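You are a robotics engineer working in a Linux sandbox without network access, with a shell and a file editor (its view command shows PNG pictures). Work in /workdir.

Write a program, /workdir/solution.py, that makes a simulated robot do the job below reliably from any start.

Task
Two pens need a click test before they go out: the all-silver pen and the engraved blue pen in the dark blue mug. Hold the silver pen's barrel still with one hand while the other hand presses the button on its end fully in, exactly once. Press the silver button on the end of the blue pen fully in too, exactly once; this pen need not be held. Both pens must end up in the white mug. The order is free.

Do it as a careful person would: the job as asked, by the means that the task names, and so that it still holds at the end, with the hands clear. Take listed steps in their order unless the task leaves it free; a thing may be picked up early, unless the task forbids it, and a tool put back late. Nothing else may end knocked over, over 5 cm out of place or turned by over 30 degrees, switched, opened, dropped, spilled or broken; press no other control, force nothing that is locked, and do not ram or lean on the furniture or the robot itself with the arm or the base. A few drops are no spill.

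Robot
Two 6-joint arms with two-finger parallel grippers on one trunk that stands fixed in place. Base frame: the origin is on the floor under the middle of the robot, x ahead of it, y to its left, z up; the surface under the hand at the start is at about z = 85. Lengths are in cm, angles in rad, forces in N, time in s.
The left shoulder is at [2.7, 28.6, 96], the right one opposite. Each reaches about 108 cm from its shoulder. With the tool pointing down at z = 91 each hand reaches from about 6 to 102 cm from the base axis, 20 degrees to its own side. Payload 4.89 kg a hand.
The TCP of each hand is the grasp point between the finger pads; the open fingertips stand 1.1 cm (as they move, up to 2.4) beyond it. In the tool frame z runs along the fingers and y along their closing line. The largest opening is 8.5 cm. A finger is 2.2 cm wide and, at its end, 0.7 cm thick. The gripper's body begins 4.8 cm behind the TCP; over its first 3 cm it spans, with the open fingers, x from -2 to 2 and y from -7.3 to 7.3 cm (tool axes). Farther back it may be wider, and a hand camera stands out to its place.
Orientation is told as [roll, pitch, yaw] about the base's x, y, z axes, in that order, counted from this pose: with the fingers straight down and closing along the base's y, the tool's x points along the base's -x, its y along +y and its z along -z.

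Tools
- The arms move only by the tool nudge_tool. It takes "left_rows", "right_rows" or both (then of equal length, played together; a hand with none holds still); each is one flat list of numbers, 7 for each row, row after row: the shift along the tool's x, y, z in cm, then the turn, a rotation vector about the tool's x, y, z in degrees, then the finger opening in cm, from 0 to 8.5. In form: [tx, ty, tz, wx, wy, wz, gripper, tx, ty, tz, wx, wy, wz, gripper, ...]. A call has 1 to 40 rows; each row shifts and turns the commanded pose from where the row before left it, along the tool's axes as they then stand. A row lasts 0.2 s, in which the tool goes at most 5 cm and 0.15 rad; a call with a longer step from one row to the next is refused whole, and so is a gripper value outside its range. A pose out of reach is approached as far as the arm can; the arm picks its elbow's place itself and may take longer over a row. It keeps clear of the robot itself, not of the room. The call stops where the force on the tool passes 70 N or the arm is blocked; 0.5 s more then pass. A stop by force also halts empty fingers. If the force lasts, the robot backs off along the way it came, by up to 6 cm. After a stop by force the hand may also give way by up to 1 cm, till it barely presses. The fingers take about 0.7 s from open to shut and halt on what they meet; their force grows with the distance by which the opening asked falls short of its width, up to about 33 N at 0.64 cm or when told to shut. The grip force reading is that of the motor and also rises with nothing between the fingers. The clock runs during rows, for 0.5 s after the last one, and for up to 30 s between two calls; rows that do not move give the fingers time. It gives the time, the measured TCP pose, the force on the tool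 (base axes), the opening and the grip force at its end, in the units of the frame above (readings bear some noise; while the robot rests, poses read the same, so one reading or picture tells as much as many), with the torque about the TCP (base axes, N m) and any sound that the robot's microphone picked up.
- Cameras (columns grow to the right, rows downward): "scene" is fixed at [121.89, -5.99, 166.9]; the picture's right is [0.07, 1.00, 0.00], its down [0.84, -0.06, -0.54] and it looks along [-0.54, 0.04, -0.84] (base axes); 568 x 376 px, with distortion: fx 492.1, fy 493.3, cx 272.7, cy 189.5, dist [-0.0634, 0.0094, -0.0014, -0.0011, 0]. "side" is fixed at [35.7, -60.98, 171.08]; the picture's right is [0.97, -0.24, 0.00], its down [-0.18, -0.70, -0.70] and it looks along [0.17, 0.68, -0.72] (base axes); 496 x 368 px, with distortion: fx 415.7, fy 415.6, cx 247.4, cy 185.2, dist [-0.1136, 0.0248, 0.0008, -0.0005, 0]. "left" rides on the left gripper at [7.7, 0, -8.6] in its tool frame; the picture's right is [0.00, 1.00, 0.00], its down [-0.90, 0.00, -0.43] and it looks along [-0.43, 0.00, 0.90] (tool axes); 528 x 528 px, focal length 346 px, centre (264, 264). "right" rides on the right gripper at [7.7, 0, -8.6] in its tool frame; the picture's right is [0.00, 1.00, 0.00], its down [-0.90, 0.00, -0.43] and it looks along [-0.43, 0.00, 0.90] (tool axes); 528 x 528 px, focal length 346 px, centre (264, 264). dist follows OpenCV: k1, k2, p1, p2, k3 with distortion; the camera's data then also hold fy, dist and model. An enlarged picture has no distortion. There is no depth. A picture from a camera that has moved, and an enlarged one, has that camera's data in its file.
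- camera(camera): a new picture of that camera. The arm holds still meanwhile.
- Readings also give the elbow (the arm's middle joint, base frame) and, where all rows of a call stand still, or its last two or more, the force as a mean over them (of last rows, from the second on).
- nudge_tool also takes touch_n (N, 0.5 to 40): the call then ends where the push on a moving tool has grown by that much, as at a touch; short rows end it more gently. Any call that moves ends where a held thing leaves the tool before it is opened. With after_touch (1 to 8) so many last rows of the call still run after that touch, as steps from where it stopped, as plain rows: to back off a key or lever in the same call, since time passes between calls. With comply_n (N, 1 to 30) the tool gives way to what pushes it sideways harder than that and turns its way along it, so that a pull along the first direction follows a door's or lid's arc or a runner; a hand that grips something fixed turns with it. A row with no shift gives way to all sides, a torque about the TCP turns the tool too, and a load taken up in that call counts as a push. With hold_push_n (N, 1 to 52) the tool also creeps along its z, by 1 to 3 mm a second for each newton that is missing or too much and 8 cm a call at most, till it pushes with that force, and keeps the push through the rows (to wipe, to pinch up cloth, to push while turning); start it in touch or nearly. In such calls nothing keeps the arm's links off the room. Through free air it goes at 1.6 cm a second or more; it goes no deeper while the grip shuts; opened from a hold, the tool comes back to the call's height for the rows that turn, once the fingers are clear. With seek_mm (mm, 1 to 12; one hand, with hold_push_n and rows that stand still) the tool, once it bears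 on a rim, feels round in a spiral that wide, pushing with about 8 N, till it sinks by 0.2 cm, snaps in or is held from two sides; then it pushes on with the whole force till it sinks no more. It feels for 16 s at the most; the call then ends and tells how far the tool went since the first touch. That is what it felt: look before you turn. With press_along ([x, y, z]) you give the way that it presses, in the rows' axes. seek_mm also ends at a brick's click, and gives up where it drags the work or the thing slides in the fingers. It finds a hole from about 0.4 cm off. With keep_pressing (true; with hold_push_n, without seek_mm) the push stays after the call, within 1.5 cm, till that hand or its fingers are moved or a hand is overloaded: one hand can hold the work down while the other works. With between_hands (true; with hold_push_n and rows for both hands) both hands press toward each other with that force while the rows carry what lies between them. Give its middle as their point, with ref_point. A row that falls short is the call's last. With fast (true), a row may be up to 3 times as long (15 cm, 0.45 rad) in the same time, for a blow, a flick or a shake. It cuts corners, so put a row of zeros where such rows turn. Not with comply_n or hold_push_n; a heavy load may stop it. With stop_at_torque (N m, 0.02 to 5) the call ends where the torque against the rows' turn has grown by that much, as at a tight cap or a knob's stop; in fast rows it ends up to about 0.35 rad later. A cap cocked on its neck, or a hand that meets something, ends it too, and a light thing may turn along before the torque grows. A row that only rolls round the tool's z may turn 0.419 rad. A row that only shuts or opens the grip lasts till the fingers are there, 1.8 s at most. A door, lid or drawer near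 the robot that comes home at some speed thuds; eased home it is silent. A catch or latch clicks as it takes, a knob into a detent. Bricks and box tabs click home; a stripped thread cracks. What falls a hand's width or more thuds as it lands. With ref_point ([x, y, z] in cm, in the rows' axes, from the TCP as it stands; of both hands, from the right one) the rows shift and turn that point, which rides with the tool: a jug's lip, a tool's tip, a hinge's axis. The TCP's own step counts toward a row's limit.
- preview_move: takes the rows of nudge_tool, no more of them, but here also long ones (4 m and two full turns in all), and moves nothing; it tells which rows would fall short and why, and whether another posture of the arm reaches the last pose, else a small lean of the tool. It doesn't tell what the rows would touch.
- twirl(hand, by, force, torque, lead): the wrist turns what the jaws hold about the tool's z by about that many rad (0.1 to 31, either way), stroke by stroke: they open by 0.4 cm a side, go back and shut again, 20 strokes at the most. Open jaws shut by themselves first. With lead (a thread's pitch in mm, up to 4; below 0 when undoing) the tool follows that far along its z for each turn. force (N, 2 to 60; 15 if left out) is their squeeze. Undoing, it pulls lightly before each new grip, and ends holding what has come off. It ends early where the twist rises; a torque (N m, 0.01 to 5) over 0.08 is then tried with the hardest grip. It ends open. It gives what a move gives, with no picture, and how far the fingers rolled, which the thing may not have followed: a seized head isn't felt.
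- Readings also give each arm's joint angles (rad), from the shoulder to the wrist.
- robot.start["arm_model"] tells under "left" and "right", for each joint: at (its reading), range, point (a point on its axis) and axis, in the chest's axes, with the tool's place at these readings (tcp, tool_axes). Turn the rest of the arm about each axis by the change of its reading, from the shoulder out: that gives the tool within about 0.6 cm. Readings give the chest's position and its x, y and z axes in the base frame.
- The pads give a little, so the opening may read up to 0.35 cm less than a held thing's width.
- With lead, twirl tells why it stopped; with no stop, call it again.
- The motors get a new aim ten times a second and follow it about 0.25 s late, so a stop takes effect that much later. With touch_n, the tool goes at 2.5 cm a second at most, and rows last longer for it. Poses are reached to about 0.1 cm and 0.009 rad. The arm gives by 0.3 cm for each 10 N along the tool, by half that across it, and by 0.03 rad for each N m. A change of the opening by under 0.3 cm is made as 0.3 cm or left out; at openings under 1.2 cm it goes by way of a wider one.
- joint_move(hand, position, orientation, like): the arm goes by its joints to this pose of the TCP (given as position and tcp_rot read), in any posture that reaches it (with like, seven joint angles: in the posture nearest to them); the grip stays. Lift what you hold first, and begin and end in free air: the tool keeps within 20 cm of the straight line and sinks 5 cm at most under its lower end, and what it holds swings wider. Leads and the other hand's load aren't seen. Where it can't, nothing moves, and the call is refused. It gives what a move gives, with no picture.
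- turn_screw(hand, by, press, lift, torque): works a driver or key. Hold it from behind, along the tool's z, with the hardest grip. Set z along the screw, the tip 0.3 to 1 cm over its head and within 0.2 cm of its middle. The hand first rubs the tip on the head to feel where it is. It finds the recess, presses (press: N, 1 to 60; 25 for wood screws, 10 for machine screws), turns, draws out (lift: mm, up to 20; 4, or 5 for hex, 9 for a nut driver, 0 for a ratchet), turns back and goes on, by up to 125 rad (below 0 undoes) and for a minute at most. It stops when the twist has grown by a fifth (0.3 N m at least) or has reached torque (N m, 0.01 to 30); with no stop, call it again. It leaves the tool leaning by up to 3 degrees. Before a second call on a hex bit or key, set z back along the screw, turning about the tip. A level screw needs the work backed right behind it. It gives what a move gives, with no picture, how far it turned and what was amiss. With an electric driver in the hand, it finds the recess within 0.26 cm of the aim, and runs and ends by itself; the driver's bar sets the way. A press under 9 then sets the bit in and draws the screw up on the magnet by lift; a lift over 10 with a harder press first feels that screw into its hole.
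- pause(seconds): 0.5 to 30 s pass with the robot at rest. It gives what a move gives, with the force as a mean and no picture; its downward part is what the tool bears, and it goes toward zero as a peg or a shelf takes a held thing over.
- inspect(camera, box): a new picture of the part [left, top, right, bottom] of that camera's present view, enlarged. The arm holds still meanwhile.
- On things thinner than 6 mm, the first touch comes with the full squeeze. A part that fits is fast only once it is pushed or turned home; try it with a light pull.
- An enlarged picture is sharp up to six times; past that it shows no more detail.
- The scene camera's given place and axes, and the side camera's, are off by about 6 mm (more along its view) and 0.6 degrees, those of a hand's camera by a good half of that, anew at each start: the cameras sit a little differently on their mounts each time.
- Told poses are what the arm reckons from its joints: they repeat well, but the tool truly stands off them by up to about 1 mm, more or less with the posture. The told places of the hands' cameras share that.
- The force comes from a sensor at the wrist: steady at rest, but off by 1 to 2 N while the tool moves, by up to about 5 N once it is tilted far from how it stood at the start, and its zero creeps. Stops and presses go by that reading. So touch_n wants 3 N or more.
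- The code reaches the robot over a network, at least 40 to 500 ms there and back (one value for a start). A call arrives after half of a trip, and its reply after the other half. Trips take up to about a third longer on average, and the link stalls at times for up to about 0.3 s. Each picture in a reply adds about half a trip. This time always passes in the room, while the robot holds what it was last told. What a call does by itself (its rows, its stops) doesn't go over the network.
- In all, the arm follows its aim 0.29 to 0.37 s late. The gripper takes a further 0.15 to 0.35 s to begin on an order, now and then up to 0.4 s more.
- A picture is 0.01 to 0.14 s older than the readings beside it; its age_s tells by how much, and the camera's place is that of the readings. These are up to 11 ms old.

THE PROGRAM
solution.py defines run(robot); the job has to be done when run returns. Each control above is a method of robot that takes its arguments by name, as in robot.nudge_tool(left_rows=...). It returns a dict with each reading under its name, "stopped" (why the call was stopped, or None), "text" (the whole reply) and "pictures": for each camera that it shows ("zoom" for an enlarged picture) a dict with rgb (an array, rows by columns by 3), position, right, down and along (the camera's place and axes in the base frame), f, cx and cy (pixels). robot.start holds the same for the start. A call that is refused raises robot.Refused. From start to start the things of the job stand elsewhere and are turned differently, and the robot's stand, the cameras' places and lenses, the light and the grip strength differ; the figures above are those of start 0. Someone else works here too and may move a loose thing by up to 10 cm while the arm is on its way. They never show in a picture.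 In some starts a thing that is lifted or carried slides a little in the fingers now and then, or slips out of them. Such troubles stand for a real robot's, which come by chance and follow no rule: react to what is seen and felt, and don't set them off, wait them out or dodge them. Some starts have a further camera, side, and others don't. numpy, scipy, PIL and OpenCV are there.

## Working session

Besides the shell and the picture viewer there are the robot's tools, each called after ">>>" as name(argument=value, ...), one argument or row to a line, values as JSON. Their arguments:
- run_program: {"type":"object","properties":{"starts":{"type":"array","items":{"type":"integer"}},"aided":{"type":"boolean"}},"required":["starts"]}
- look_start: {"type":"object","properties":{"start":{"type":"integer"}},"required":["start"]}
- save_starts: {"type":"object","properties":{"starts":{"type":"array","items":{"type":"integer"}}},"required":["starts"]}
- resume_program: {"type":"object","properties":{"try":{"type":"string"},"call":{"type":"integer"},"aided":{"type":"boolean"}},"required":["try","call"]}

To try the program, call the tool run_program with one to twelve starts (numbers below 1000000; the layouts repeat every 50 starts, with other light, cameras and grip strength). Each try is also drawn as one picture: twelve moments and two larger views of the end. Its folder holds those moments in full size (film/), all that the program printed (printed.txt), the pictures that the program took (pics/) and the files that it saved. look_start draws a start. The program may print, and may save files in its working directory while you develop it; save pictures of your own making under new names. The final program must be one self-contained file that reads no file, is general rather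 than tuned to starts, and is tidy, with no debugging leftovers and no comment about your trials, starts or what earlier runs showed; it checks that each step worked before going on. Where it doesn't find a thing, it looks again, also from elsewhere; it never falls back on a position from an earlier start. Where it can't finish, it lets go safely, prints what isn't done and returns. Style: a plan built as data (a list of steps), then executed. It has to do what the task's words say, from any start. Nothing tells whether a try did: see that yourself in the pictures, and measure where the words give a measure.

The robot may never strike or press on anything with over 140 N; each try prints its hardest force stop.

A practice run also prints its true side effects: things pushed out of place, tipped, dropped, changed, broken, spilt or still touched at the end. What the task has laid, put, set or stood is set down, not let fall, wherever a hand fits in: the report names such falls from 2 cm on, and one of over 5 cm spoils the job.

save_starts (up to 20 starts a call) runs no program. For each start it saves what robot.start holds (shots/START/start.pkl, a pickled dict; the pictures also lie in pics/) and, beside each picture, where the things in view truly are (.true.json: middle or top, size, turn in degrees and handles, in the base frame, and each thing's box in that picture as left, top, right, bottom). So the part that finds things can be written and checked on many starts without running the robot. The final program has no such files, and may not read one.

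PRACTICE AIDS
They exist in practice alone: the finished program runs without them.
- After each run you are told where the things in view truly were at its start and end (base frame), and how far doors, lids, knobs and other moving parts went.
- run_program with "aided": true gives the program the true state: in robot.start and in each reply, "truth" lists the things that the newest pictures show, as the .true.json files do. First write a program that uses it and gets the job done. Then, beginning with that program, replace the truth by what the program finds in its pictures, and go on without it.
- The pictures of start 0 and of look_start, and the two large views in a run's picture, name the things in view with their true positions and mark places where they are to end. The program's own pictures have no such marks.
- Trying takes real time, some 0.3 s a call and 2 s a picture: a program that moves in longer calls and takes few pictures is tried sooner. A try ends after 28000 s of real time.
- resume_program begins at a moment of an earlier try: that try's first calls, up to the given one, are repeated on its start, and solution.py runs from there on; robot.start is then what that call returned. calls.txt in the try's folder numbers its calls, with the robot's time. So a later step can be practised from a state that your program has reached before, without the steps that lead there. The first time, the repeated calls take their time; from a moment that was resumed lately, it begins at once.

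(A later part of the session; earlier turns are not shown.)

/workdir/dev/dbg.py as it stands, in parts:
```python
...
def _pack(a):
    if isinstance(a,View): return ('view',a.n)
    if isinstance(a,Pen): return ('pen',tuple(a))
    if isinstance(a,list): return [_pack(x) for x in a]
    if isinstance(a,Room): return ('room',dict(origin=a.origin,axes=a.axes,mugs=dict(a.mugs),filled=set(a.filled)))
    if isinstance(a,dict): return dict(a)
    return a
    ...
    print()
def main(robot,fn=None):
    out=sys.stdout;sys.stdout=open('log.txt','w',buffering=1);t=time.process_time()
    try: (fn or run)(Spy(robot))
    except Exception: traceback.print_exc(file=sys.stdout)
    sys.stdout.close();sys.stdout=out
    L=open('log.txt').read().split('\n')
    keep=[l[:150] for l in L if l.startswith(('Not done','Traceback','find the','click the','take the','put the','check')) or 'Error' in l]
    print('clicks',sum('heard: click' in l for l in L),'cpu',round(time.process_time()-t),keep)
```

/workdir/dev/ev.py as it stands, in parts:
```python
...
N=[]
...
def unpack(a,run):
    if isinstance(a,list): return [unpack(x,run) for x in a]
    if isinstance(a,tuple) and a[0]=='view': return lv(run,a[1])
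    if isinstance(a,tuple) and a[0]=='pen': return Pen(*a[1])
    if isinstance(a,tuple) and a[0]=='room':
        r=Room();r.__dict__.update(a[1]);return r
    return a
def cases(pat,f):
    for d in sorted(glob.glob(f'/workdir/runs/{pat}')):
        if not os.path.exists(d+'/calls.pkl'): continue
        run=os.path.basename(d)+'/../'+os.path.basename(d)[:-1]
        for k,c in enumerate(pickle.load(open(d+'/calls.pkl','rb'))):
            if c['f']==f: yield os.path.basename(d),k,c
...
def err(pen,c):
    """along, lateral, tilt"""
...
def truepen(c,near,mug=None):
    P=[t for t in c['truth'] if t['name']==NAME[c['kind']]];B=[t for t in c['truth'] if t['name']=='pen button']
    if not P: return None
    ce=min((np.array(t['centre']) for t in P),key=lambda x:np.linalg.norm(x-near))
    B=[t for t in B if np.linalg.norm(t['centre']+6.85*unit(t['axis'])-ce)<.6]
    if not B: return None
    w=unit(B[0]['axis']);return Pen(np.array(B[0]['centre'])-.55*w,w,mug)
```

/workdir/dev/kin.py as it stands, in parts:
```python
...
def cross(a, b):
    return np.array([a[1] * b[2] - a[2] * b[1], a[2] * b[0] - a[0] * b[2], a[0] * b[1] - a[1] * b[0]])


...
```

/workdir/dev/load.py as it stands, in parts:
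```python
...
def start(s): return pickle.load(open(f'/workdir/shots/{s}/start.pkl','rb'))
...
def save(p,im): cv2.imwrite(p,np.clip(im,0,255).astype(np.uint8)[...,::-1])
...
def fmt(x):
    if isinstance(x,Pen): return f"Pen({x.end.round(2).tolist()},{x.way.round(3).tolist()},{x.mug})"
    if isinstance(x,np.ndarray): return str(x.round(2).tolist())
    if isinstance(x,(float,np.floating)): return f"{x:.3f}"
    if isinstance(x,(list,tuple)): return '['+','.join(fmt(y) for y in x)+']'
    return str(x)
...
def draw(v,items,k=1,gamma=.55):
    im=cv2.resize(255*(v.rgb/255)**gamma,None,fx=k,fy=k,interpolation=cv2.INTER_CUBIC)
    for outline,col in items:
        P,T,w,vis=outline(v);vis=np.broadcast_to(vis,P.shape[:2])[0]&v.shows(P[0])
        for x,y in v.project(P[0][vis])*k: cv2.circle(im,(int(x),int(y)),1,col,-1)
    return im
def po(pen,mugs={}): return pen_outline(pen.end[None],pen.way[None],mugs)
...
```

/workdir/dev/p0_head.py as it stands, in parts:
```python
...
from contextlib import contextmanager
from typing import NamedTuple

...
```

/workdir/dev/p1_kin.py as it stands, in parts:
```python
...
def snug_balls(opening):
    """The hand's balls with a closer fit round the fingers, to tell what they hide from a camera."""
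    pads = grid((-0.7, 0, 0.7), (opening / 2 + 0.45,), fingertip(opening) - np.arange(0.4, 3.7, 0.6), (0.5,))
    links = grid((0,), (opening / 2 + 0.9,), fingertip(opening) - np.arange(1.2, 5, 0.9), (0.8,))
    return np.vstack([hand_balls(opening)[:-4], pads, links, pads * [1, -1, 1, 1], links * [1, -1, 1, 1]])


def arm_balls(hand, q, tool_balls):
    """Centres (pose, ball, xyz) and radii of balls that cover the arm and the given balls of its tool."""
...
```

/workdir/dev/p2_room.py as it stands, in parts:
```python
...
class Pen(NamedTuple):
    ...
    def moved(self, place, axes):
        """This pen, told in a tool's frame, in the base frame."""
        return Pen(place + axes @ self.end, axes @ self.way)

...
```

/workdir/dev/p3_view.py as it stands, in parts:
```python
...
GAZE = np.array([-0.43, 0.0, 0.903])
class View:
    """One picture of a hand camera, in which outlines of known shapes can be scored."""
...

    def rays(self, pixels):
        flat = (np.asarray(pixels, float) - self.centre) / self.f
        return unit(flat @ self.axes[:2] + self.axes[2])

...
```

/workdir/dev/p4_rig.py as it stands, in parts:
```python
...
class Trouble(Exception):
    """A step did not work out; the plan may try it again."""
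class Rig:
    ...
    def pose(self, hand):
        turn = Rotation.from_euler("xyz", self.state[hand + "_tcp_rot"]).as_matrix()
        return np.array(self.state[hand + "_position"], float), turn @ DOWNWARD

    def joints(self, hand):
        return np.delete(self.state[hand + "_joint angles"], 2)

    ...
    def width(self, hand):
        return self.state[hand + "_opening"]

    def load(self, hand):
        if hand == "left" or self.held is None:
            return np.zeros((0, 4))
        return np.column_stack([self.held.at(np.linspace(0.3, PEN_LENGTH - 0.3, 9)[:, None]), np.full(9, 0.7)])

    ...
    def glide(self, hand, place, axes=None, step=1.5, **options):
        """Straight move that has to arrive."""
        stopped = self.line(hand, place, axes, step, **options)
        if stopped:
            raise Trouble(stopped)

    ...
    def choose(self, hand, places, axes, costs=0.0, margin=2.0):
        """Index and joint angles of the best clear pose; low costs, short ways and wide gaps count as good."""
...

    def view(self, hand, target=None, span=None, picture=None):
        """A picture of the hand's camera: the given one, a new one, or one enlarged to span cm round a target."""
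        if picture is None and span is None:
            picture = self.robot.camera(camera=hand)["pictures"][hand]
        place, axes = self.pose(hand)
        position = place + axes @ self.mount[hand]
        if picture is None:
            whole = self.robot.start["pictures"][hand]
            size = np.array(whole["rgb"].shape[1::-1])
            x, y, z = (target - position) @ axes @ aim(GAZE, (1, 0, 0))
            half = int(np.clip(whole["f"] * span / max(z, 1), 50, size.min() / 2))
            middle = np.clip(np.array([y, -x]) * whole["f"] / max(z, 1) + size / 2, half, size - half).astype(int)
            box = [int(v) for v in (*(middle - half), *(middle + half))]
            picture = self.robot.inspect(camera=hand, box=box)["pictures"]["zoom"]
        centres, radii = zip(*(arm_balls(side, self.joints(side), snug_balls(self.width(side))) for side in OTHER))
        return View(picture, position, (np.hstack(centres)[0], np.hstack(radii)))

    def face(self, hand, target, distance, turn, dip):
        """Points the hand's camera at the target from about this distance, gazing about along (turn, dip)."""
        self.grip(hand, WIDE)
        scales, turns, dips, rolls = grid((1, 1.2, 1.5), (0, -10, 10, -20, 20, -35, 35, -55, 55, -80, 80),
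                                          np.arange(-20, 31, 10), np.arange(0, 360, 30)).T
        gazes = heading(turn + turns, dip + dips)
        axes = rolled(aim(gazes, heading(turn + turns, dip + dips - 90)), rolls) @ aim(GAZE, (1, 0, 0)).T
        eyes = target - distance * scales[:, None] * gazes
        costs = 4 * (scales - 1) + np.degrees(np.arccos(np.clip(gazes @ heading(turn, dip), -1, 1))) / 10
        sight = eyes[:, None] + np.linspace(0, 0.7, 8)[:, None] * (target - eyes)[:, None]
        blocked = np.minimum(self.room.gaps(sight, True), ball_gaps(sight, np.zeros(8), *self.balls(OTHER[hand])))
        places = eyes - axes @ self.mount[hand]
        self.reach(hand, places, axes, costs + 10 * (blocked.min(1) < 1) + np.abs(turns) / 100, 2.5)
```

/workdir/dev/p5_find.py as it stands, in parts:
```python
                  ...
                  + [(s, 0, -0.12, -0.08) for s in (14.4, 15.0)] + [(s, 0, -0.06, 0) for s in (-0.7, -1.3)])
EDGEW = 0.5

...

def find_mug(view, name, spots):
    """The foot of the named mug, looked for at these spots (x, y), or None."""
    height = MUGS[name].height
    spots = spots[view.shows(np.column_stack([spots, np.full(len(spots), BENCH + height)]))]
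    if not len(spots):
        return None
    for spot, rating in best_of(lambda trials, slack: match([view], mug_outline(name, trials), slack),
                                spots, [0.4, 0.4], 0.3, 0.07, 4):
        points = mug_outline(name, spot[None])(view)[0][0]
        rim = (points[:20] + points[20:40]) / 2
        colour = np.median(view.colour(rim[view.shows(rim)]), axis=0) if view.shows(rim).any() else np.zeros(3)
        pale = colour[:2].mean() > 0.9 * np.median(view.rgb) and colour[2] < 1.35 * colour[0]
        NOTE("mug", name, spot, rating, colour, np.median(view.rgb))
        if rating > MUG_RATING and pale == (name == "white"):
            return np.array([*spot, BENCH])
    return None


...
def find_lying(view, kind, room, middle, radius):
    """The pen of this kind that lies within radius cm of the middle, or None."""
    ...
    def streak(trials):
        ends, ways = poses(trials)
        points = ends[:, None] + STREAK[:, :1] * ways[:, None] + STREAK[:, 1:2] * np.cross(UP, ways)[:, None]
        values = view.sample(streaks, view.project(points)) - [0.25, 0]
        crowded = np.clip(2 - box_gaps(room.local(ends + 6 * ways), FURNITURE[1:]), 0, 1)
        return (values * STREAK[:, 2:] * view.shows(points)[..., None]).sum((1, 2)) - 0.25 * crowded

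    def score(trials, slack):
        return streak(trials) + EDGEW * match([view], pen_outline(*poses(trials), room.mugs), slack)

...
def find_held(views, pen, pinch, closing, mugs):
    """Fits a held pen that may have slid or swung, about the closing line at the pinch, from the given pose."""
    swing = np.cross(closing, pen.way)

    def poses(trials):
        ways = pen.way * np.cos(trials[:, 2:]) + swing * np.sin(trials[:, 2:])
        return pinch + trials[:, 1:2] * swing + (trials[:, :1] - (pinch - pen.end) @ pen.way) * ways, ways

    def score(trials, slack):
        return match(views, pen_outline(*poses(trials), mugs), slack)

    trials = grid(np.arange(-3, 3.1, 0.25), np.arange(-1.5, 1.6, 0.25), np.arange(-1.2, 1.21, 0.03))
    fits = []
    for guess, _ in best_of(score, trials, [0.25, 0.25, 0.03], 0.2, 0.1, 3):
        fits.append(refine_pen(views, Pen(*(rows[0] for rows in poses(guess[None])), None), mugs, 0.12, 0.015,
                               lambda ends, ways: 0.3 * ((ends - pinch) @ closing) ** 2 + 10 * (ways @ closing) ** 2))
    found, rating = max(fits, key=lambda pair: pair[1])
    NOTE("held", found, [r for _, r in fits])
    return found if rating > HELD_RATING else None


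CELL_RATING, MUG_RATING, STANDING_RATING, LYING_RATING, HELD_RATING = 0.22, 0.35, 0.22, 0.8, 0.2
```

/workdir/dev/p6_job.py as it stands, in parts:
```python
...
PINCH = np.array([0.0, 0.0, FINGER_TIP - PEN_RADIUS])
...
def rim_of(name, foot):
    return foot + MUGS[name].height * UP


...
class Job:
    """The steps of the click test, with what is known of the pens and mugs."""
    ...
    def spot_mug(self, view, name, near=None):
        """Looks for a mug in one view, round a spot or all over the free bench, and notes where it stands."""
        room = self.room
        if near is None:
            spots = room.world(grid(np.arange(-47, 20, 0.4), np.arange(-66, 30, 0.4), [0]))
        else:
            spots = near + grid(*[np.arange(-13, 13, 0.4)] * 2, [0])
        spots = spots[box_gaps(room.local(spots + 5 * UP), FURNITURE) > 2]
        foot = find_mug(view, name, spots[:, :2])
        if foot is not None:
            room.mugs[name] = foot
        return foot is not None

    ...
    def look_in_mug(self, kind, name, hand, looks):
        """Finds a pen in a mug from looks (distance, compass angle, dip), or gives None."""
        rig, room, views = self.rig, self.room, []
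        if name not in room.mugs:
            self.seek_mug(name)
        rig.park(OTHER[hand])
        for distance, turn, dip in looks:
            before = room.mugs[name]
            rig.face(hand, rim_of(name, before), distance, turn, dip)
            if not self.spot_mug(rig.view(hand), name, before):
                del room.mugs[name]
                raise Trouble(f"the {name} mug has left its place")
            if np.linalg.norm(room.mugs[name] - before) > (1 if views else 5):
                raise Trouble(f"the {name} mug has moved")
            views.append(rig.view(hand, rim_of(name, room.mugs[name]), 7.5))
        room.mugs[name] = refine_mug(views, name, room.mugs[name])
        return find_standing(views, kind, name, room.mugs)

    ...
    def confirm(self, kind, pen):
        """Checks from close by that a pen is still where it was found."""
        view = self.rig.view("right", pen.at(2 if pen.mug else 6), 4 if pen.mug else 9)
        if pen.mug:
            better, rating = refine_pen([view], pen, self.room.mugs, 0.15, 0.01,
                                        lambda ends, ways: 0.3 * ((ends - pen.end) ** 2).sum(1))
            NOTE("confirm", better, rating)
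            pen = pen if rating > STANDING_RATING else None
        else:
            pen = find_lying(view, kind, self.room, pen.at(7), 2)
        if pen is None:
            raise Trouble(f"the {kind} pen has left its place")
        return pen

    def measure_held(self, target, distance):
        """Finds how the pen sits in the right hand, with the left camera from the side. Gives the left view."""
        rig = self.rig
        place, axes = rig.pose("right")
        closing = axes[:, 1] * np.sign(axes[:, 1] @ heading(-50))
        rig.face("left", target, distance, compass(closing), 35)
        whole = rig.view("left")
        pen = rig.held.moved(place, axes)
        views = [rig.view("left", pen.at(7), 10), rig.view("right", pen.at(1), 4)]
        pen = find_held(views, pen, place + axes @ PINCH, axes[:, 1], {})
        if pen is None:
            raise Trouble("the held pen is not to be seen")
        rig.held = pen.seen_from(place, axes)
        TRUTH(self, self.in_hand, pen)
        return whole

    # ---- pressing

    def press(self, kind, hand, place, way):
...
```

>>> run_program(
  starts=[1,3,9,10,11,12],
  aided=true,
)

```text
start 1: the program ran to its end; ended at 333 s after 154 calls; force stops 0; side effects: blank silver is still touched; picture: runs/012_start1/film.png
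truly, at the start (base frame, cm): blank ballpoint pen middle [73.7, -8.2, 85.7], turned 90.0 degrees; pen button middle [66.8, -8.1, 85.5], slid to -0.0 (shut 0.0, open 0.5); mug middle [31.5, 4.7, 89.7], turned 124.0 degrees; pen button middle [87.1, 6.5, 97.0], slid to -0.0 (shut 0.0, open 0.5); engraved ballpoint pen middle [85.1, 9.3, 91.1], turned 31.0 degrees; narrow hinged door middle [52.9, -44.9, 132.1], turned to 125.0 degrees (shut 0.0, open 127.0); side hatch middle [84.9, 24.3, 133.6], slid to 28.9 (shut 0.0, open 28.9)
truly, at the end (base frame, cm): blank ballpoint pen middle [32.6, 8.3, 107.7], turned 88.0 degrees; pen button middle [32.1, 10.8, 114.1], slid to -0.0 (shut 0.0, open 0.5); mug middle [31.5, 4.7, 89.7], turned 124.0 degrees; pen button middle [31.0, -0.4, 97.9], slid to -0.0 (shut 0.0, open 0.5); engraved ballpoint pen middle [31.3, 2.0, 91.5], turned 41.0 degrees; blank ballpoint pen middle [59.9, 40.4, 86.2], turned 90.0 degrees
truly, parts that move: pen button slides from 0 (shut) to 5 (open) mm: -0 at the start, -0 to 5 on the way, -0 at the end; narrow hinged door turns from 0 (shut) to 127 (open) degrees: 125 at the start, 125 to 125 on the way, 125 at the end; side hatch slides from 0 (shut) to 289 (open) mm: 289 at the start, 289 to 289 on the way, 289 at the end; emergency stop slides from 0 (shut) to 8 (open) mm: 0 at the start, 0 to 0 on the way, 0 at the end; start button slides from 0 (shut) to 5 (open) mm: -0 at the start, -0 to -0 on the way, -0 at the end
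clicks 2 cpu 32 ['take the blue pen: the blue mug has left its place', 'put the silver pen in the white mug: no clear pose for the right arm', 'put the silver pen in the white mug: no clear pose for the right arm', 'put the silver pen in the white mug: no clear pose for the right arm', 'put the silver pen in the white mug: no clear pose for the right arm', 'Not done: put the silver pen in the white mug']

start 3: the program ran to its end; ended at 392 s after 176 calls; force stops 0; side effects: none; picture: runs/012_start3/film.png
truly, at the start (base frame, cm): blank ballpoint pen middle [88.7, -23.1, 85.7], turned 90.0 degrees; mug middle [63.0, -13.1, 89.7], turned -72.0 degrees; engraved ballpoint pen middle [100.1, -5.7, 91.1], turned 31.0 degrees; narrow hinged door middle [67.9, -59.9, 132.1], turned to 125.0 degrees (shut 0.0, open 127.0)
truly, at the end (base frame, cm): blank ballpoint pen middle [62.1, -10.3, 91.2], turned 31.0 degrees; pen button middle [65.7, -8.5, 96.8], slid to -0.0 (shut 0.0, open 0.5); mug middle [63.0, -13.1, 89.7], turned -71.0 degrees; pen button middle [66.2, -9.3, 96.7], slid to -0.0 (shut 0.0, open 0.5); engraved ballpoint pen middle [63.2, -11.9, 91.1], turned 107.0 degrees
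truly, parts that move: narrow hinged door turns from 0 (shut) to 127 (open) degrees: 125 at the start, 125 to 125 on the way, 125 at the end; side hatch slides from 0 (shut) to 289 (open) mm: 289 at the start, 289 to 289 on the way, 289 at the end; pen button slides from 0 (shut) to 5 (open) mm: -0 at the start, -0 to 5 on the way, -0 at the end; start button slides from 0 (shut) to 5 (open) mm: -0 at the start, -0 to -0 on the way, -0 at the end; reset button slides from 0 (shut) to 5 (open) mm: -0 at the start, -0 to -0 on the way, -0 at the end
clicks 2 cpu 40 ['click the blue pen: the blue mug has left its place']

start 9: the program ran to its end; ended at 238 s after 114 calls; force stops 0; side effects: blank silver is still touched; picture: runs/012_start9/film.png
truly, at the start (base frame, cm): blank ballpoint pen middle [88.7, -23.1, 85.7], turned 90.0 degrees; mug middle [50.7, -33.9, 89.7], turned 119.0 degrees; engraved ballpoint pen middle [100.1, -5.7, 91.1], turned 31.0 degrees; narrow hinged door middle [67.9, -59.9, 132.1], turned to 125.0 degrees (shut 0.0, open 127.0)
truly, at the end (base frame, cm): blank ballpoint pen middle [88.7, -23.4, 92.7], turned 92.0 degrees; pen button middle [81.8, -23.5, 92.5], slid to -0.0 (shut 0.0, open 0.5); mug middle [50.7, -33.9, 89.7], turned 119.0 degrees; engraved ballpoint pen middle [51.7, -35.3, 91.1], turned 65.0 degrees; mug middle [98.0, -4.9, 90.2], turned -88.0 degrees; aluminium name plate middle [88.5, 19.5, 85.1], turned -2.0 degrees
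truly, parts that move: narrow hinged door turns from 0 (shut) to 127 (open) degrees: 125 at the start, 125 to 125 on the way, 125 at the end; side hatch slides from 0 (shut) to 289 (open) mm: 289 at the start, 289 to 289 on the way, 289 at the end; pen button slides from 0 (shut) to 5 (open) mm: -0 at the start, -0 to 5 on the way, -0 at the end; emergency stop slides from 0 (shut) to 8 (open) mm: 0 at the start, 0 to 0 on the way, 0 at the end; start button slides from 0 (shut) to 5 (open) mm: -0 at the start, -0 to -0 on the way, -0 at the end
clicks 1 cpu 38 ['take the blue pen: the blue mug has left its place', 'click the silver pen: no clear way for the right arm', 'click the silver pen: no clear way for the right arm', 'click the silver pen: no clear way for the right arm', 'click the silver pen: no clear way for the right arm', 'Not done: click the silver pen']

start 10: the program ran to its end; ended at 269 s after 119 calls; force stops 0; side effects: blank silver is still touched; picture: runs/012_start10/film.png
truly, at the start (base frame, cm): blank ballpoint pen middle [88.7, -23.2, 85.7], turned 90.0 degrees; mug middle [63.1, -28.0, 89.7], turned 86.0 degrees; pen button middle [102.1, -8.5, 97.0], slid to -0.0 (shut 0.0, open 0.5); engraved ballpoint pen middle [100.1, -5.7, 91.1], turned 31.0 degrees; narrow hinged door middle [67.9, -59.9, 132.1], turned to 125.0 degrees (shut 0.0, open 127.0)
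truly, at the end (base frame, cm): blank ballpoint pen middle [88.7, -23.4, 92.7], turned 92.0 degrees; pen button middle [81.8, -23.6, 92.5], slid to -0.0 (shut 0.0, open 0.5); mug middle [63.1, -28.0, 89.7], turned 86.0 degrees; mug middle [98.1, -4.9, 90.2], turned -86.0 degrees; aluminium name plate middle [88.5, 19.5, 85.1], turned -2.0 degrees
truly, parts that move: pen button slides from 0 (shut) to 5 (open) mm: -0 at the start, -0 to 5 on the way, -0 at the end; narrow hinged door turns from 0 (shut) to 127 (open) degrees: 125 at the start, 125 to 125 on the way, 125 at the end; side hatch slides from 0 (shut) to 289 (open) mm: 289 at the start, 289 to 289 on the way, 289 at the end; start button slides from 0 (shut) to 5 (open) mm: -0 at the start, -0 to -0 on the way, -0 at the end
clicks 1 cpu 37 ['take the blue pen: the blue mug has left its place', 'take the blue pen: the blue mug has left its place', 'click the silver pen: no clear way for the right arm', 'click the silver pen: no clear way for the right arm', 'click the silver pen: no clear way for the right arm', 'click the silver pen: no clear way for the right arm', 'Not done: click the silver pen']

start 11: the program ran to its end; ended at 349 s after 156 calls; force stops 0; side effects: blank silver is still touched; picture: runs/012_start11/film.png
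truly, at the start (base frame, cm): blank ballpoint pen middle [83.7, -18.1, 85.7], turned 90.0 degrees; mug middle [41.9, -20.3, 89.7], turned -97.0 degrees; pen button middle [97.1, -3.4, 97.0], slid to -0.0 (shut 0.0, open 0.5); engraved ballpoint pen middle [95.1, -0.7, 91.1], turned 31.0 degrees; narrow hinged door middle [62.9, -54.9, 132.1], turned to 125.0 degrees (shut 0.0, open 127.0)
truly, at the end (base frame, cm): blank ballpoint pen middle [58.2, -2.1, 103.7], turned 81.0 degrees; pen button middle [55.0, 3.5, 105.8], slid to -0.0 (shut 0.0, open 0.5); mug middle [41.9, -20.3, 89.7], turned -97.0 degrees; pen button middle [46.3, -19.7, 96.6], slid to -0.0 (shut 0.0, open 0.5); engraved ballpoint pen middle [42.4, -18.7, 91.0], turned 54.0 degrees; blank ballpoint pen middle [69.9, 30.4, 86.2], turned 90.0 degrees; mug middle [93.0, 0.1, 90.2], turned -86.0 degrees; aluminium name plate middle [83.5, 24.5, 85.1], turned -2.0 degrees; pen tray middle [70.5, 35.0, 85.5], turned -90.0 degrees
truly, parts that move: pen button slides from 0 (shut) to 5 (open) mm: -0 at the start, -0 to 5 on the way, -0 at the end; narrow hinged door turns from 0 (shut) to 127 (open) degrees: 125 at the start, 125 to 125 on the way, 125 at the end; side hatch slides from 0 (shut) to 289 (open) mm: 289 at the start, 289 to 289 on the way, 289 at the end; start button slides from 0 (shut) to 5 (open) mm: -0 at the start, -0 to -0 on the way, -0 at the end
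clicks 2 cpu 35 ['click the silver pen: the held pen is not to be seen', 'click the silver pen: the held pen is not to be seen', 'click the silver pen: the held pen is not to be seen', 'put the silver pen in the white mug: no clear pose for the right arm', 'put the silver pen in the white mug: no clear pose for the right arm', 'put the silver pen in the white mug: no clear pose for the right arm', 'put the silver pen in the white mug: no clear pose for the right arm', 'Not done: put the silver pen in the white mug']

start 12: the program ran to its end; ended at 298 s after 138 calls; force stops 0; side effects: blank silver is still touched; picture: runs/012_start12/film.png
truly, at the start (base frame, cm): blank ballpoint pen middle [83.7, -18.2, 85.7], turned 90.0 degrees; pen button middle [76.8, -18.1, 85.5], slid to -0.0 (shut 0.0, open 0.5); mug middle [40.2, -9.9, 89.7], turned -110.0 degrees; engraved ballpoint pen middle [95.1, -0.7, 91.1], turned 31.0 degrees; narrow hinged door middle [62.9, -54.9, 132.1], turned to 125.0 degrees (shut 0.0, open 127.0)
truly, at the end (base frame, cm): blank ballpoint pen middle [57.5, -2.1, 103.7], turned 83.0 degrees; pen button middle [54.3, 3.5, 105.9], slid to -0.0 (shut 0.0, open 0.5); mug middle [40.2, -9.9, 89.7], turned -110.0 degrees; pen button middle [43.5, -4.7, 96.6], slid to -0.0 (shut 0.0, open 0.5); engraved ballpoint pen middle [41.1, -8.1, 91.1], turned 51.0 degrees; blank ballpoint pen middle [69.9, 30.4, 86.2], turned 90.0 degrees; mug middle [93.0, 0.0, 90.2], turned -88.0 degrees; aluminium name plate middle [83.5, 24.5, 85.1], turned -2.0 degrees; pen tray middle [70.5, 35.0, 85.5], turned -90.0 degrees
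truly, parts that move: pen button slides from 0 (shut) to 5 (open) mm: -0 at the start, -0 to 5 on the way, -0 at the end; narrow hinged door turns from 0 (shut) to 127 (open) degrees: 125 at the start, 125 to 125 on the way, 125 at the end; side hatch slides from 0 (shut) to 289 (open) mm: 289 at the start, 289 to 289 on the way, 289 at the end; start button slides from 0 (shut) to 5 (open) mm: -0 at the start, -0 to -0 on the way, -0 at the end
clicks 2 cpu 24 ['click the blue pen: the blue mug has left its place', 'put the blue pen in the white mug: the white mug has left its place', 'Traceback (most recent call last):', "KeyError: 'white'"]
```

```bash
cd /workdir/runs; for s in 1 3 9 10 11 12; do echo == $s; grep -h "^mug" -A0 012_start$s/log.txt | awk '{print $2,$5}' | tr '\n' ';' | sed 's/white/w/g;s/blue/b/g' | cut -c1-900; echo; grep -h "^held\|TRUTH\|^grasp" 012_start$s/log.txt | cut -c1-140; done
```

```text
== 1
w 0.674; ;b 0.468; ;b 0.515; ;b 0.352; ;b 0.521; ;b 0.307;b 0.167;b 0.079;b 0.073; ;b 0.485; ;b 0.517; ;b 0.377; ;w 0.577; ;w 0.587; ;w 0.456; ;w 0.485;

   TRUTH blue centre err [0.48, 0.26, -0.14] button err [0.22, 0.06, -0.13] along 0.082 tilt err 1.166
   TRUTH buttons [([86.8, 6.9, 96.4], 0.5), ([86.8, 6.9, 96.4], 0.5)]
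   TRUTH blue centre err [0.4, 0.15, -0.09] button err [0.13, -0.08, -0.12] along 0.035 tilt err 1.560
grasp depth 0.700 0.000 25.000
held Pen([40.63, 3.96, 115.05],[-0.368, -0.02, -0.93],None) [0.224,0.221,0.172]
   TRUTH blue centre err [0.61, 0.31, 0.27] button err [1.03, 0.45, 0.14] along -0.415 tilt err 5.610
   TRUTH blue centre err [0.58, 0.22, 0.34] button err [1.02, 0.4, 0.28] along -0.366 tilt err 5.715
   TRUTH blue centre err [0.19, 0.02, 0.13] button err [-0.04, -0.11, 0.07] along -0.112 tilt err 0.782
   TRUTH silver centre err [-0.05, -0.04, -0.2] button err [0.0, -0.02, 0.0] along 0.001 tilt err 0.965
   TRUTH silver centre err [-0.07, -0.18, -0.2] button err [-0.02, -0.41, 0.0] along -0.023 tilt err 1.107
held Pen([44.74, 3.9, 106.64],[0.452, -0.788, -0.417],None) [0.223,0.213,0.185]
   TRUTH silver centre err [-0.02, 0.27, -0.15] button err [-0.02, 0.07, 0.41] along -0.218 tilt err 2.270
   TRUTH buttons [([45.4, 2.8, 105.7], 0.5), ([31.0, -0.4, 97.9], -0.0), ([45.4, 2.8, 105.7], 0.5), ([31.0, -0.4, 97.9], -0.0)]
held Pen([31.41, 13.66, 111.65],[0.243, -0.97, -0.031],None) [0.204,0.254,0.099]
   TRUTH silver centre err [0.6, -1.82, 3.72] button err [-0.46, 2.32, -2.46] along 1.506 tilt err 68.209
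== 3
w 0.226;w 0.208;w 0.204;w 0.139;w 0.445; ;b 0.490; ;b 0.431; ;b 0.327;b 0.325;b 0.141;b 0.108; ;b 0.487; ;b 0.436; ;b 0.379; ;b 0.427; ;b 0.355; ;w 0.542; ;w 0.518; ;w 0.552; ;w 0.438; ;w 0.463; ;w 0.506; ;w 0.466; ;w 0.509;

   TRUTH blue centre err [0.11, 0.23, 0.14] button err [-0.14, 0.09, 0.22] along -0.119 tilt err 0.460
   TRUTH buttons [([101.8, -8.1, 96.4], 0.5), ([101.8, -8.1, 96.4], 0.5)]
   TRUTH blue centre err [0.08, 0.17, 0.25] button err [-0.18, 0.04, 0.27] along -0.166 tilt err 1.178
grasp depth 0.700 20.000 25.000
held Pen([68.9, -6.22, 114.81],[-0.215, -0.217, -0.952],None) [0.370,0.248,0.227]
   TRUTH blue centre err [0.11, 0.17, 0.16] button err [-0.02, -0.04, 0.19] along -0.165 tilt err 0.384
   TRUTH blue centre err [0.16, 0.22, 0.06] button err [-0.01, 0.03, 0.21] along -0.207 tilt err 0.791
   TRUTH blue centre err [0.13, 0.21, -0.09] button err [0.17, -0.09, -0.06] along 0.031 tilt err 0.874
   TRUTH silver centre err [0.23, -0.23, -0.2] button err [0.28, -0.44, 0.0] along 0.283 tilt err 1.770
   TRUTH silver centre err [0.21, -0.13, -0.2] button err [0.27, -0.31, 0.0] along 0.267 tilt err 1.536
held Pen([59.02, -12.1, 105.87],[0.476, -0.805, -0.354],None) [0.294,0.086,0.128]
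   TRUTH silver centre err [0.14, 0.04, -0.55] button err [0.08, -0.14, -0.22] along 0.231 tilt err 1.484
   TRUTH buttons [([59.6, -13.0, 105.7], 0.5), ([65.9, -8.6, 97.6], -0.0), ([59.6, -13.0, 105.7], 0.5), ([65.9, -8.6, 97.6], -0.0)]
held Pen([66.19, -5.27, 115.29],[-0.208, -0.202, -0.957],None) [0.240,0.153,0.117]
   TRUTH silver centre err [0.16, 0.03, -0.09] button err [-0.22, -0.08, 0.06] along 0.008 tilt err 1.424
   TRUTH silver centre err [0.2, 0.07, -0.08] button err [-0.17, -0.09, -0.03] along 0.091 tilt err 1.348
   TRUTH blue centre err [-0.17, 0.16, -0.18] button err [0.2, -0.25, -0.23] along 0.186 tilt err 2.979
   TRUTH silver centre err [0.14, 0.14, -0.28] button err [0.16, -0.13, -0.27] along 0.181 tilt err 2.425
== 9
w 0.398;w 0.269;w 0.239;w 0.188;w 0.565; ;b 0.464; ;b 0.519; ;b 0.363; ;b 0.531; ;b 0.339;b 0.336;b 0.150;b 0.091; ;b 0.427; ;b 0.538; ;b 0.375; ;w 0.551; ;w 0.563; ;w 0.422;

   TRUTH blue centre err [0.27, 0.04, -0.07] button err [0.11, -0.08, -0.0] along -0.060 tilt err 0.681
   TRUTH buttons [([101.7, -8.1, 96.4], 0.5), ([101.7, -8.1, 96.4], 0.5)]
   TRUTH blue centre err [0.3, -0.01, 0.02] button err [-0.08, -0.12, 0.06] along -0.080 tilt err 1.351
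grasp depth 0.600 5.000 25.000
held Pen([57.23, -30.77, 115.15],[-0.207, -0.202, -0.957],None) [0.304,0.192,0.136]
   TRUTH blue centre err [0.0, 0.14, 0.36] button err [-0.18, -0.18, 0.42] along -0.321 tilt err 1.359
   TRUTH blue centre err [0.0, 0.23, 0.37] button err [-0.09, -0.18, 0.43] along -0.351 tilt err 1.349
   TRUTH blue centre err [-0.27, -0.08, -0.24] button err [0.02, -0.2, -0.22] along 0.276 tilt err 3.646
   TRUTH silver centre err [0.13, -0.37, -0.2] button err [0.19, -0.56, 0.0] along 0.185 tilt err 1.577
   TRUTH silver centre err [0.01, -0.25, -0.2] button err [0.06, -0.41, 0.0] along 0.063 tilt err 1.347
== 10
w 0.353;w 0.262;w 0.240;w 0.202;w 0.582; ;b 0.466; ;b 0.505; ;b 0.363; ;b 0.500; ;b 0.340;b 0.339;b 0.091;b 0.072; ;b 0.500; ;b 0.516; ;b 0.344;b 0.344;b 0.091;b 0.089; ;b 0.468; ;b 0.503; ;b 0.359; ;w 0.548; ;w 0.596; ;w 0.531;

   TRUTH blue centre err [0.21, 0.21, -0.04] button err [0.09, 0.06, -0.05] along 0.048 tilt err 1.171
   TRUTH buttons [([101.8, -8.1, 96.4], 0.5), ([101.8, -8.1, 96.4], 0.5)]
   TRUTH blue centre err [0.15, 0.17, 0.0] button err [0.03, 0.07, -0.08] along 0.097 tilt err 1.229
grasp depth 0.800 -10.000 25.000
held Pen([68.7, -25.26, 115.53],[-0.168, -0.186, -0.968],None) [0.258,0.258,0.233]
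   TRUTH blue centre err [0.15, 0.16, 0.36] button err [0.0, 0.03, 0.5] along -0.485 tilt err 0.650
   TRUTH blue centre err [0.26, 0.21, 0.31] button err [0.04, 0.01, 0.47] along -0.463 tilt err 1.174
   TRUTH blue centre err [-0.03, -0.01, 0.02] button err [-0.08, -0.05, 0.1] along -0.037 tilt err 1.352
   TRUTH silver centre err [-0.05, 0.18, -0.2] button err [-0.0, 0.12, 0.0] along -0.004 tilt err 0.371
   TRUTH silver centre err [0.22, -0.14, -0.2] button err [0.27, -0.45, 0.0] along 0.271 tilt err 1.711
== 11
w 0.557; ;b 0.468; ;b 0.538; ;b 0.413; ;b 0.539; ;b 0.392; ;w 0.591; ;w 0.537; ;w 0.409;

   TRUTH blue centre err [0.27, 0.23, -0.05] button err [0.05, -0.05, -0.05] along 0.008 tilt err 0.987
   TRUTH buttons [([96.8, -3.1, 96.4], 0.5), ([96.8, -3.1, 96.4], 0.5)]
   TRUTH blue centre err [0.35, 0.13, -0.06] button err [0.1, 0.01, -0.04] along 0.014 tilt err 1.171
grasp depth 0.800 0.000 25.000
held Pen([49.57, -20.18, 114.62],[-0.314, 0.041, -0.949],None) [0.265,0.230,0.236]
   TRUTH blue centre err [0.04, -0.27, -0.3] button err [-0.01, -0.05, -0.3] along 0.283 tilt err 2.627
   TRUTH blue centre err [0.18, -0.31, -0.3] button err [0.06, -0.01, -0.24] along 0.213 tilt err 2.569
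   TRUTH blue centre err [0.13, 0.05, 0.13] button err [0.0, 0.09, 0.17] along -0.127 tilt err 1.182
   TRUTH silver centre err [0.07, -0.14, -0.2] button err [0.12, -0.37, 0.0] along 0.120 tilt err 1.918
   TRUTH silver centre err [-0.04, -0.3, -0.2] button err [0.01, -0.47, 0.0] along 0.008 tilt err 1.365
held Pen([54.66, 3.82, 104.72],[0.504, -0.864, 0.005],None) [0.139,0.193,0.119]
held Pen([54.81, 3.73, 104.16],[0.498, -0.865, 0.053],None) [0.145,0.182,0.076]
held Pen([54.81, 3.73, 104.17],[0.498, -0.865, 0.063],None) [0.132,0.191,0.100]
held Pen([54.7, 3.82, 104.8],[0.516, -0.854, -0.064],None) [0.140,0.202,0.119]
   TRUTH silver centre err [0.32, -0.4, 0.72] button err [-0.02, -0.15, -1.04] along 0.467 tilt err 16.152
   TRUTH buttons [([55.4, 2.9, 105.7], 0.5), ([46.3, -19.7, 96.6], -0.0), ([55.4, 2.9, 105.7], 0.5), ([46.3, -19.7, 96.6], -0.0)]
== 12
w 0.668; ;b 0.438; ;b 0.493; ;b 0.344;b 0.160;b 0.107;b 0.094; ;b 0.472; ;b 0.500; ;b 0.403; ;b 0.456; ;b 0.394; ;w 0.585; ;w 0.327;w 0.224;w 0.178;w 0.131;

   TRUTH blue centre err [0.4, 0.32, -0.09] button err [0.16, 0.12, -0.09] along 0.084 tilt err 1.133
   TRUTH buttons [([96.8, -3.1, 96.4], 0.5), ([96.8, -3.1, 96.4], 0.5)]
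   TRUTH blue centre err [0.25, 0.17, -0.09] button err [0.31, 0.11, -0.18] along 0.127 tilt err 1.626
grasp depth 0.600 5.000 25.000
held Pen([46.24, -3.62, 115.01],[-0.185, -0.183, -0.966],None) [0.356,0.263,0.219]
   TRUTH blue centre err [-0.02, 0.32, -0.03] button err [-0.06, 0.08, -0.02] along 0.013 tilt err 0.554
   TRUTH blue centre err [0.06, 0.27, 0.02] button err [-0.05, 0.0, 0.07] along -0.055 tilt err 0.795
   TRUTH silver centre err [0.39, -0.1, -0.2] button err [0.44, -0.38, 0.0] along 0.439 tilt err 1.544
   TRUTH silver centre err [-0.08, -0.17, -0.2] button err [-0.03, -0.44, 0.0] along -0.029 tilt err 1.389
held Pen([54.15, 3.95, 106.21],[0.468, -0.807, -0.359],None) [0.287,0.173,0.140]
   TRUTH silver centre err [0.02, 0.08, -0.15] button err [0.11, -0.09, 0.11] along 0.086 tilt err 0.549
   TRUTH buttons [([54.7, 2.9, 105.6], 0.5), ([43.5, -4.7, 96.6], -0.0), ([54.7, 2.9, 105.6], 0.5), ([43.5, -4.7, 96.6], -0.0)]
```

```bash
cd /workdir/dev; python - <<'E'
s=open('p3_view.py').read()
s=s.replace('''    def rays(self, pixels):''','''    def changes(self, before, offset):
        """What has changed since an earlier view from the same place, as seen from that place plus an offset."""
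        view = copy(self)
        view.rgb = 120 * (self.rgb + 20) / (before.rgb + 20) - 20
        view.position, view.depth, view.tensors = self.position + offset, np.minimum(self.depth, before.depth), {}
        return view

    def rays(self, pixels):''')
open('p3_view.py','w').write(s)
s=open('p0_head.py').read()
s=s.replace("from typing","from copy import copy\nfrom typing")
open('p0_head.py','w').write(s)
s=open('p4_rig.py').read()
a=s.index('    def view(self');b=s.index('    def face(')
s=s[:a]+'''    def frame(self, hand, target, span):
        """The part of the hand camera's picture that shows span cm round a target."""
        place, axes = self.pose(hand)
        whole = self.robot.start["pictures"][hand]
        size = np.array(whole["rgb"].shape[1::-1])
        x, y, z = ((target - place) @ axes - self.mount[hand]) @ aim(GAZE, (1, 0, 0))
        half = int(np.clip(whole["f"] * span / max(z, 1), 50, size.min() / 2))
        middle = np.clip(np.array([y, -x]) * whole["f"] / max(z, 1) + size / 2, half, size - half).astype(int)
        return [int(v) for v in (*(middle - half), *(middle + half))]

    def view(self, hand, box=None, picture=None):
        """A picture of the hand's camera: the given one, a new one, or a new one of this part, enlarged."""
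        if box is not None:
            picture = self.robot.inspect(camera=hand, box=box)["pictures"]["zoom"]
        elif picture is None:
            picture = self.robot.camera(camera=hand)["pictures"][hand]
        place, axes = self.pose(hand)
        centres, radii = zip(*(arm_balls(side, self.joints(side), snug_balls(self.width(side))) for side in OTHER))
        return View(picture, place + axes @ self.mount[hand], (np.hstack(centres)[0], np.hstack(radii)))

    def close_up(self, hand, target, span):
        return self.view(hand, self.frame(hand, target, span))

'''+s[b:]
open('p4_rig.py','w').write(s)
s=open('p6_job.py').read()
s=s.replace('rig.view(hand, rim_of(name, room.mugs[name]), 7.5)','rig.close_up(hand, rim_of(name, room.mugs[name]), 7.5)')
s=s.replace('self.rig.view("right", pen.at(2 if','self.rig.close_up("right", pen.at(2 if')
a=s.index('        whole = rig.view("left")');b=s.index('        if pen is None:\n            raise Trouble("the held')
s=s[:a]+'''        pen = rig.held.moved(place, axes)
        shifts = np.array([side * size * np.cross(closing, pen.way) for size in (4, 2.5) for side in (1, -1)])
        shift = shifts[rig.choose("right", place + shifts, [axes] * 4, [0, 0, 2, 2], 0.5)[0]]
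        box = rig.frame("left", pen.at(7) + shift / 2, 12)
        rig.glide("right", place + shift, step=1.0)
        aside, shift = rig.view("left", box), rig.pose("right")[0]
        rig.glide("right", place, axes, 1.0)
        back, (place, axes) = rig.view("left", box), rig.pose("right")
        views = [back, aside, place - shift, rig.close_up("right", pen.at(1), 4)]
        pen = find_held(views, pen, place + axes @ PINCH, axes[:, 1], {})
'''+s[b:]
s=s.replace('''        return whole
''','''        return rig.view("left")
''')
s=s.replace("foot = find_mug(view, name, spots[:, :2])","foot = find_mug(view, name, spots[:, :2], 0.4 if near is None else 0.26)")
open('p6_job.py','w').write(s)
s=open('p5_find.py').read()
s=s.replace("def find_mug(view, name, spots):","def find_mug(view, name, spots, least):").replace("if rating > MUG_RATING and pale","if rating > least and pale")
s=s.replace('''    swing = np.cross(closing, pen.way)
''','''    back, aside, offset, own = views
    views = [back.changes(aside, 0), back.changes(aside, offset), own]
    swing = np.cross(closing, pen.way)
''')
s=s.replace("EDGEW = 0.5","EDGEW = 0.5").replace("return streak(trials) + EDGEW * match","return streak(trials) + EDGEW * match")
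open('p5_find.py','w').write(s)
s=open('dbg.py').read()
s=s.replace('''def main(robot''','''_T=Trouble.__init__;_k=[0];_job=[None]
_J=Job.__init__
def _ji(self,r): _J(self,r);_job[0]=self
Job.__init__=_ji
def _ti(self,*a):
    _T(self,*a);_k[0]+=1;j=_job[0];r=j.rig
    print('   TROUBLE',_k[0],a)
    st={k:v for k,v in r.state.items() if k!='pictures'}
    pickle.dump(dict(state=st,room=dict(r.room.__dict__),rig={k:(_pack(v)) for k,v in r.__dict__.items() if k not in('robot','state','room')},job={k:({a:_pack(b) for a,b in v.items()} if isinstance(v,dict) else v) for k,v in j.__dict__.items() if k not in('rig','room')}),open(f'trouble{_k[0]}.pkl','wb'))
Trouble.__init__=_ti
def main(robot''')
open('dbg.py','w').write(s)
E
cat >> ev.py <<'E'
def restore(run,k):
    d=pickle.load(open(f'/workdir/runs/{run}/trouble{k}.pkl','rb'))
    class R: start=d['state']
    j=Job(R);j.room.__dict__.update(d['room']);j.rig.__dict__.update({a:unpack(b,run) for a,b in d['rig'].items()})
    j.__dict__.update({k:({a:unpack(b,run) for a,b in v.items()} if isinstance(v,dict) else v) for k,v in d['job'].items()})
    return j
E
cat > t3.py <<'E'
exec(open('ev.py').read())
ims=[]
for run,k,c in cases('012*','find_lying'):
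    v,kind,room,mid,rad=unpack(c['a'],run)
    if rad>5: continue
    o=[]
    for EDGEW in(.5,1.5,4):
        N.clear();p=find_lying(v,kind,room,mid,rad);o.append(fmt(err(p,c))+fmt(max(n[2] for n in N if n[0]=='lying')))
    print(run,*o)
    ims.append(draw(v,[(po(p),(0,255,0)),(po(truepen(c,mid)),(255,0,0))],1,1)[:,130:400])
save('/workdir/v/f.png',np.hstack(ims))
E
python t3.py
```

```text
012_start1 [-0.02, 0.41, 1.11]0.947 [-0.03, 0.41, 1.09]1.167 [-0.04, 0.4, 0.17]1.756
012_start10 [0.27, 0.45, 1.71]0.969 [0.1, 0.45, 1.98]1.191 [0.09, 0.45, 1.98]1.771
012_start11 [0.01, 0.47, 1.37]0.924 [-0.0, 0.46, 1.34]1.120 [-0.25, 0.59, 1.77]1.773
012_start12 [-0.03, 0.44, 1.39]0.915 [-0.03, 0.44, 1.39]1.156 [-0.11, 0.07, 0.43]1.851
012_start3 [0.27, 0.31, 1.54]0.870 [0.08, 0.32, 1.2]1.041 [0.07, 0.32, 1.15]1.523
012_start9 [0.06, 0.41, 1.35]0.945 [0.04, 0.41, 1.17]1.121 [-0.05, 0.4, 1.06]1.592
```

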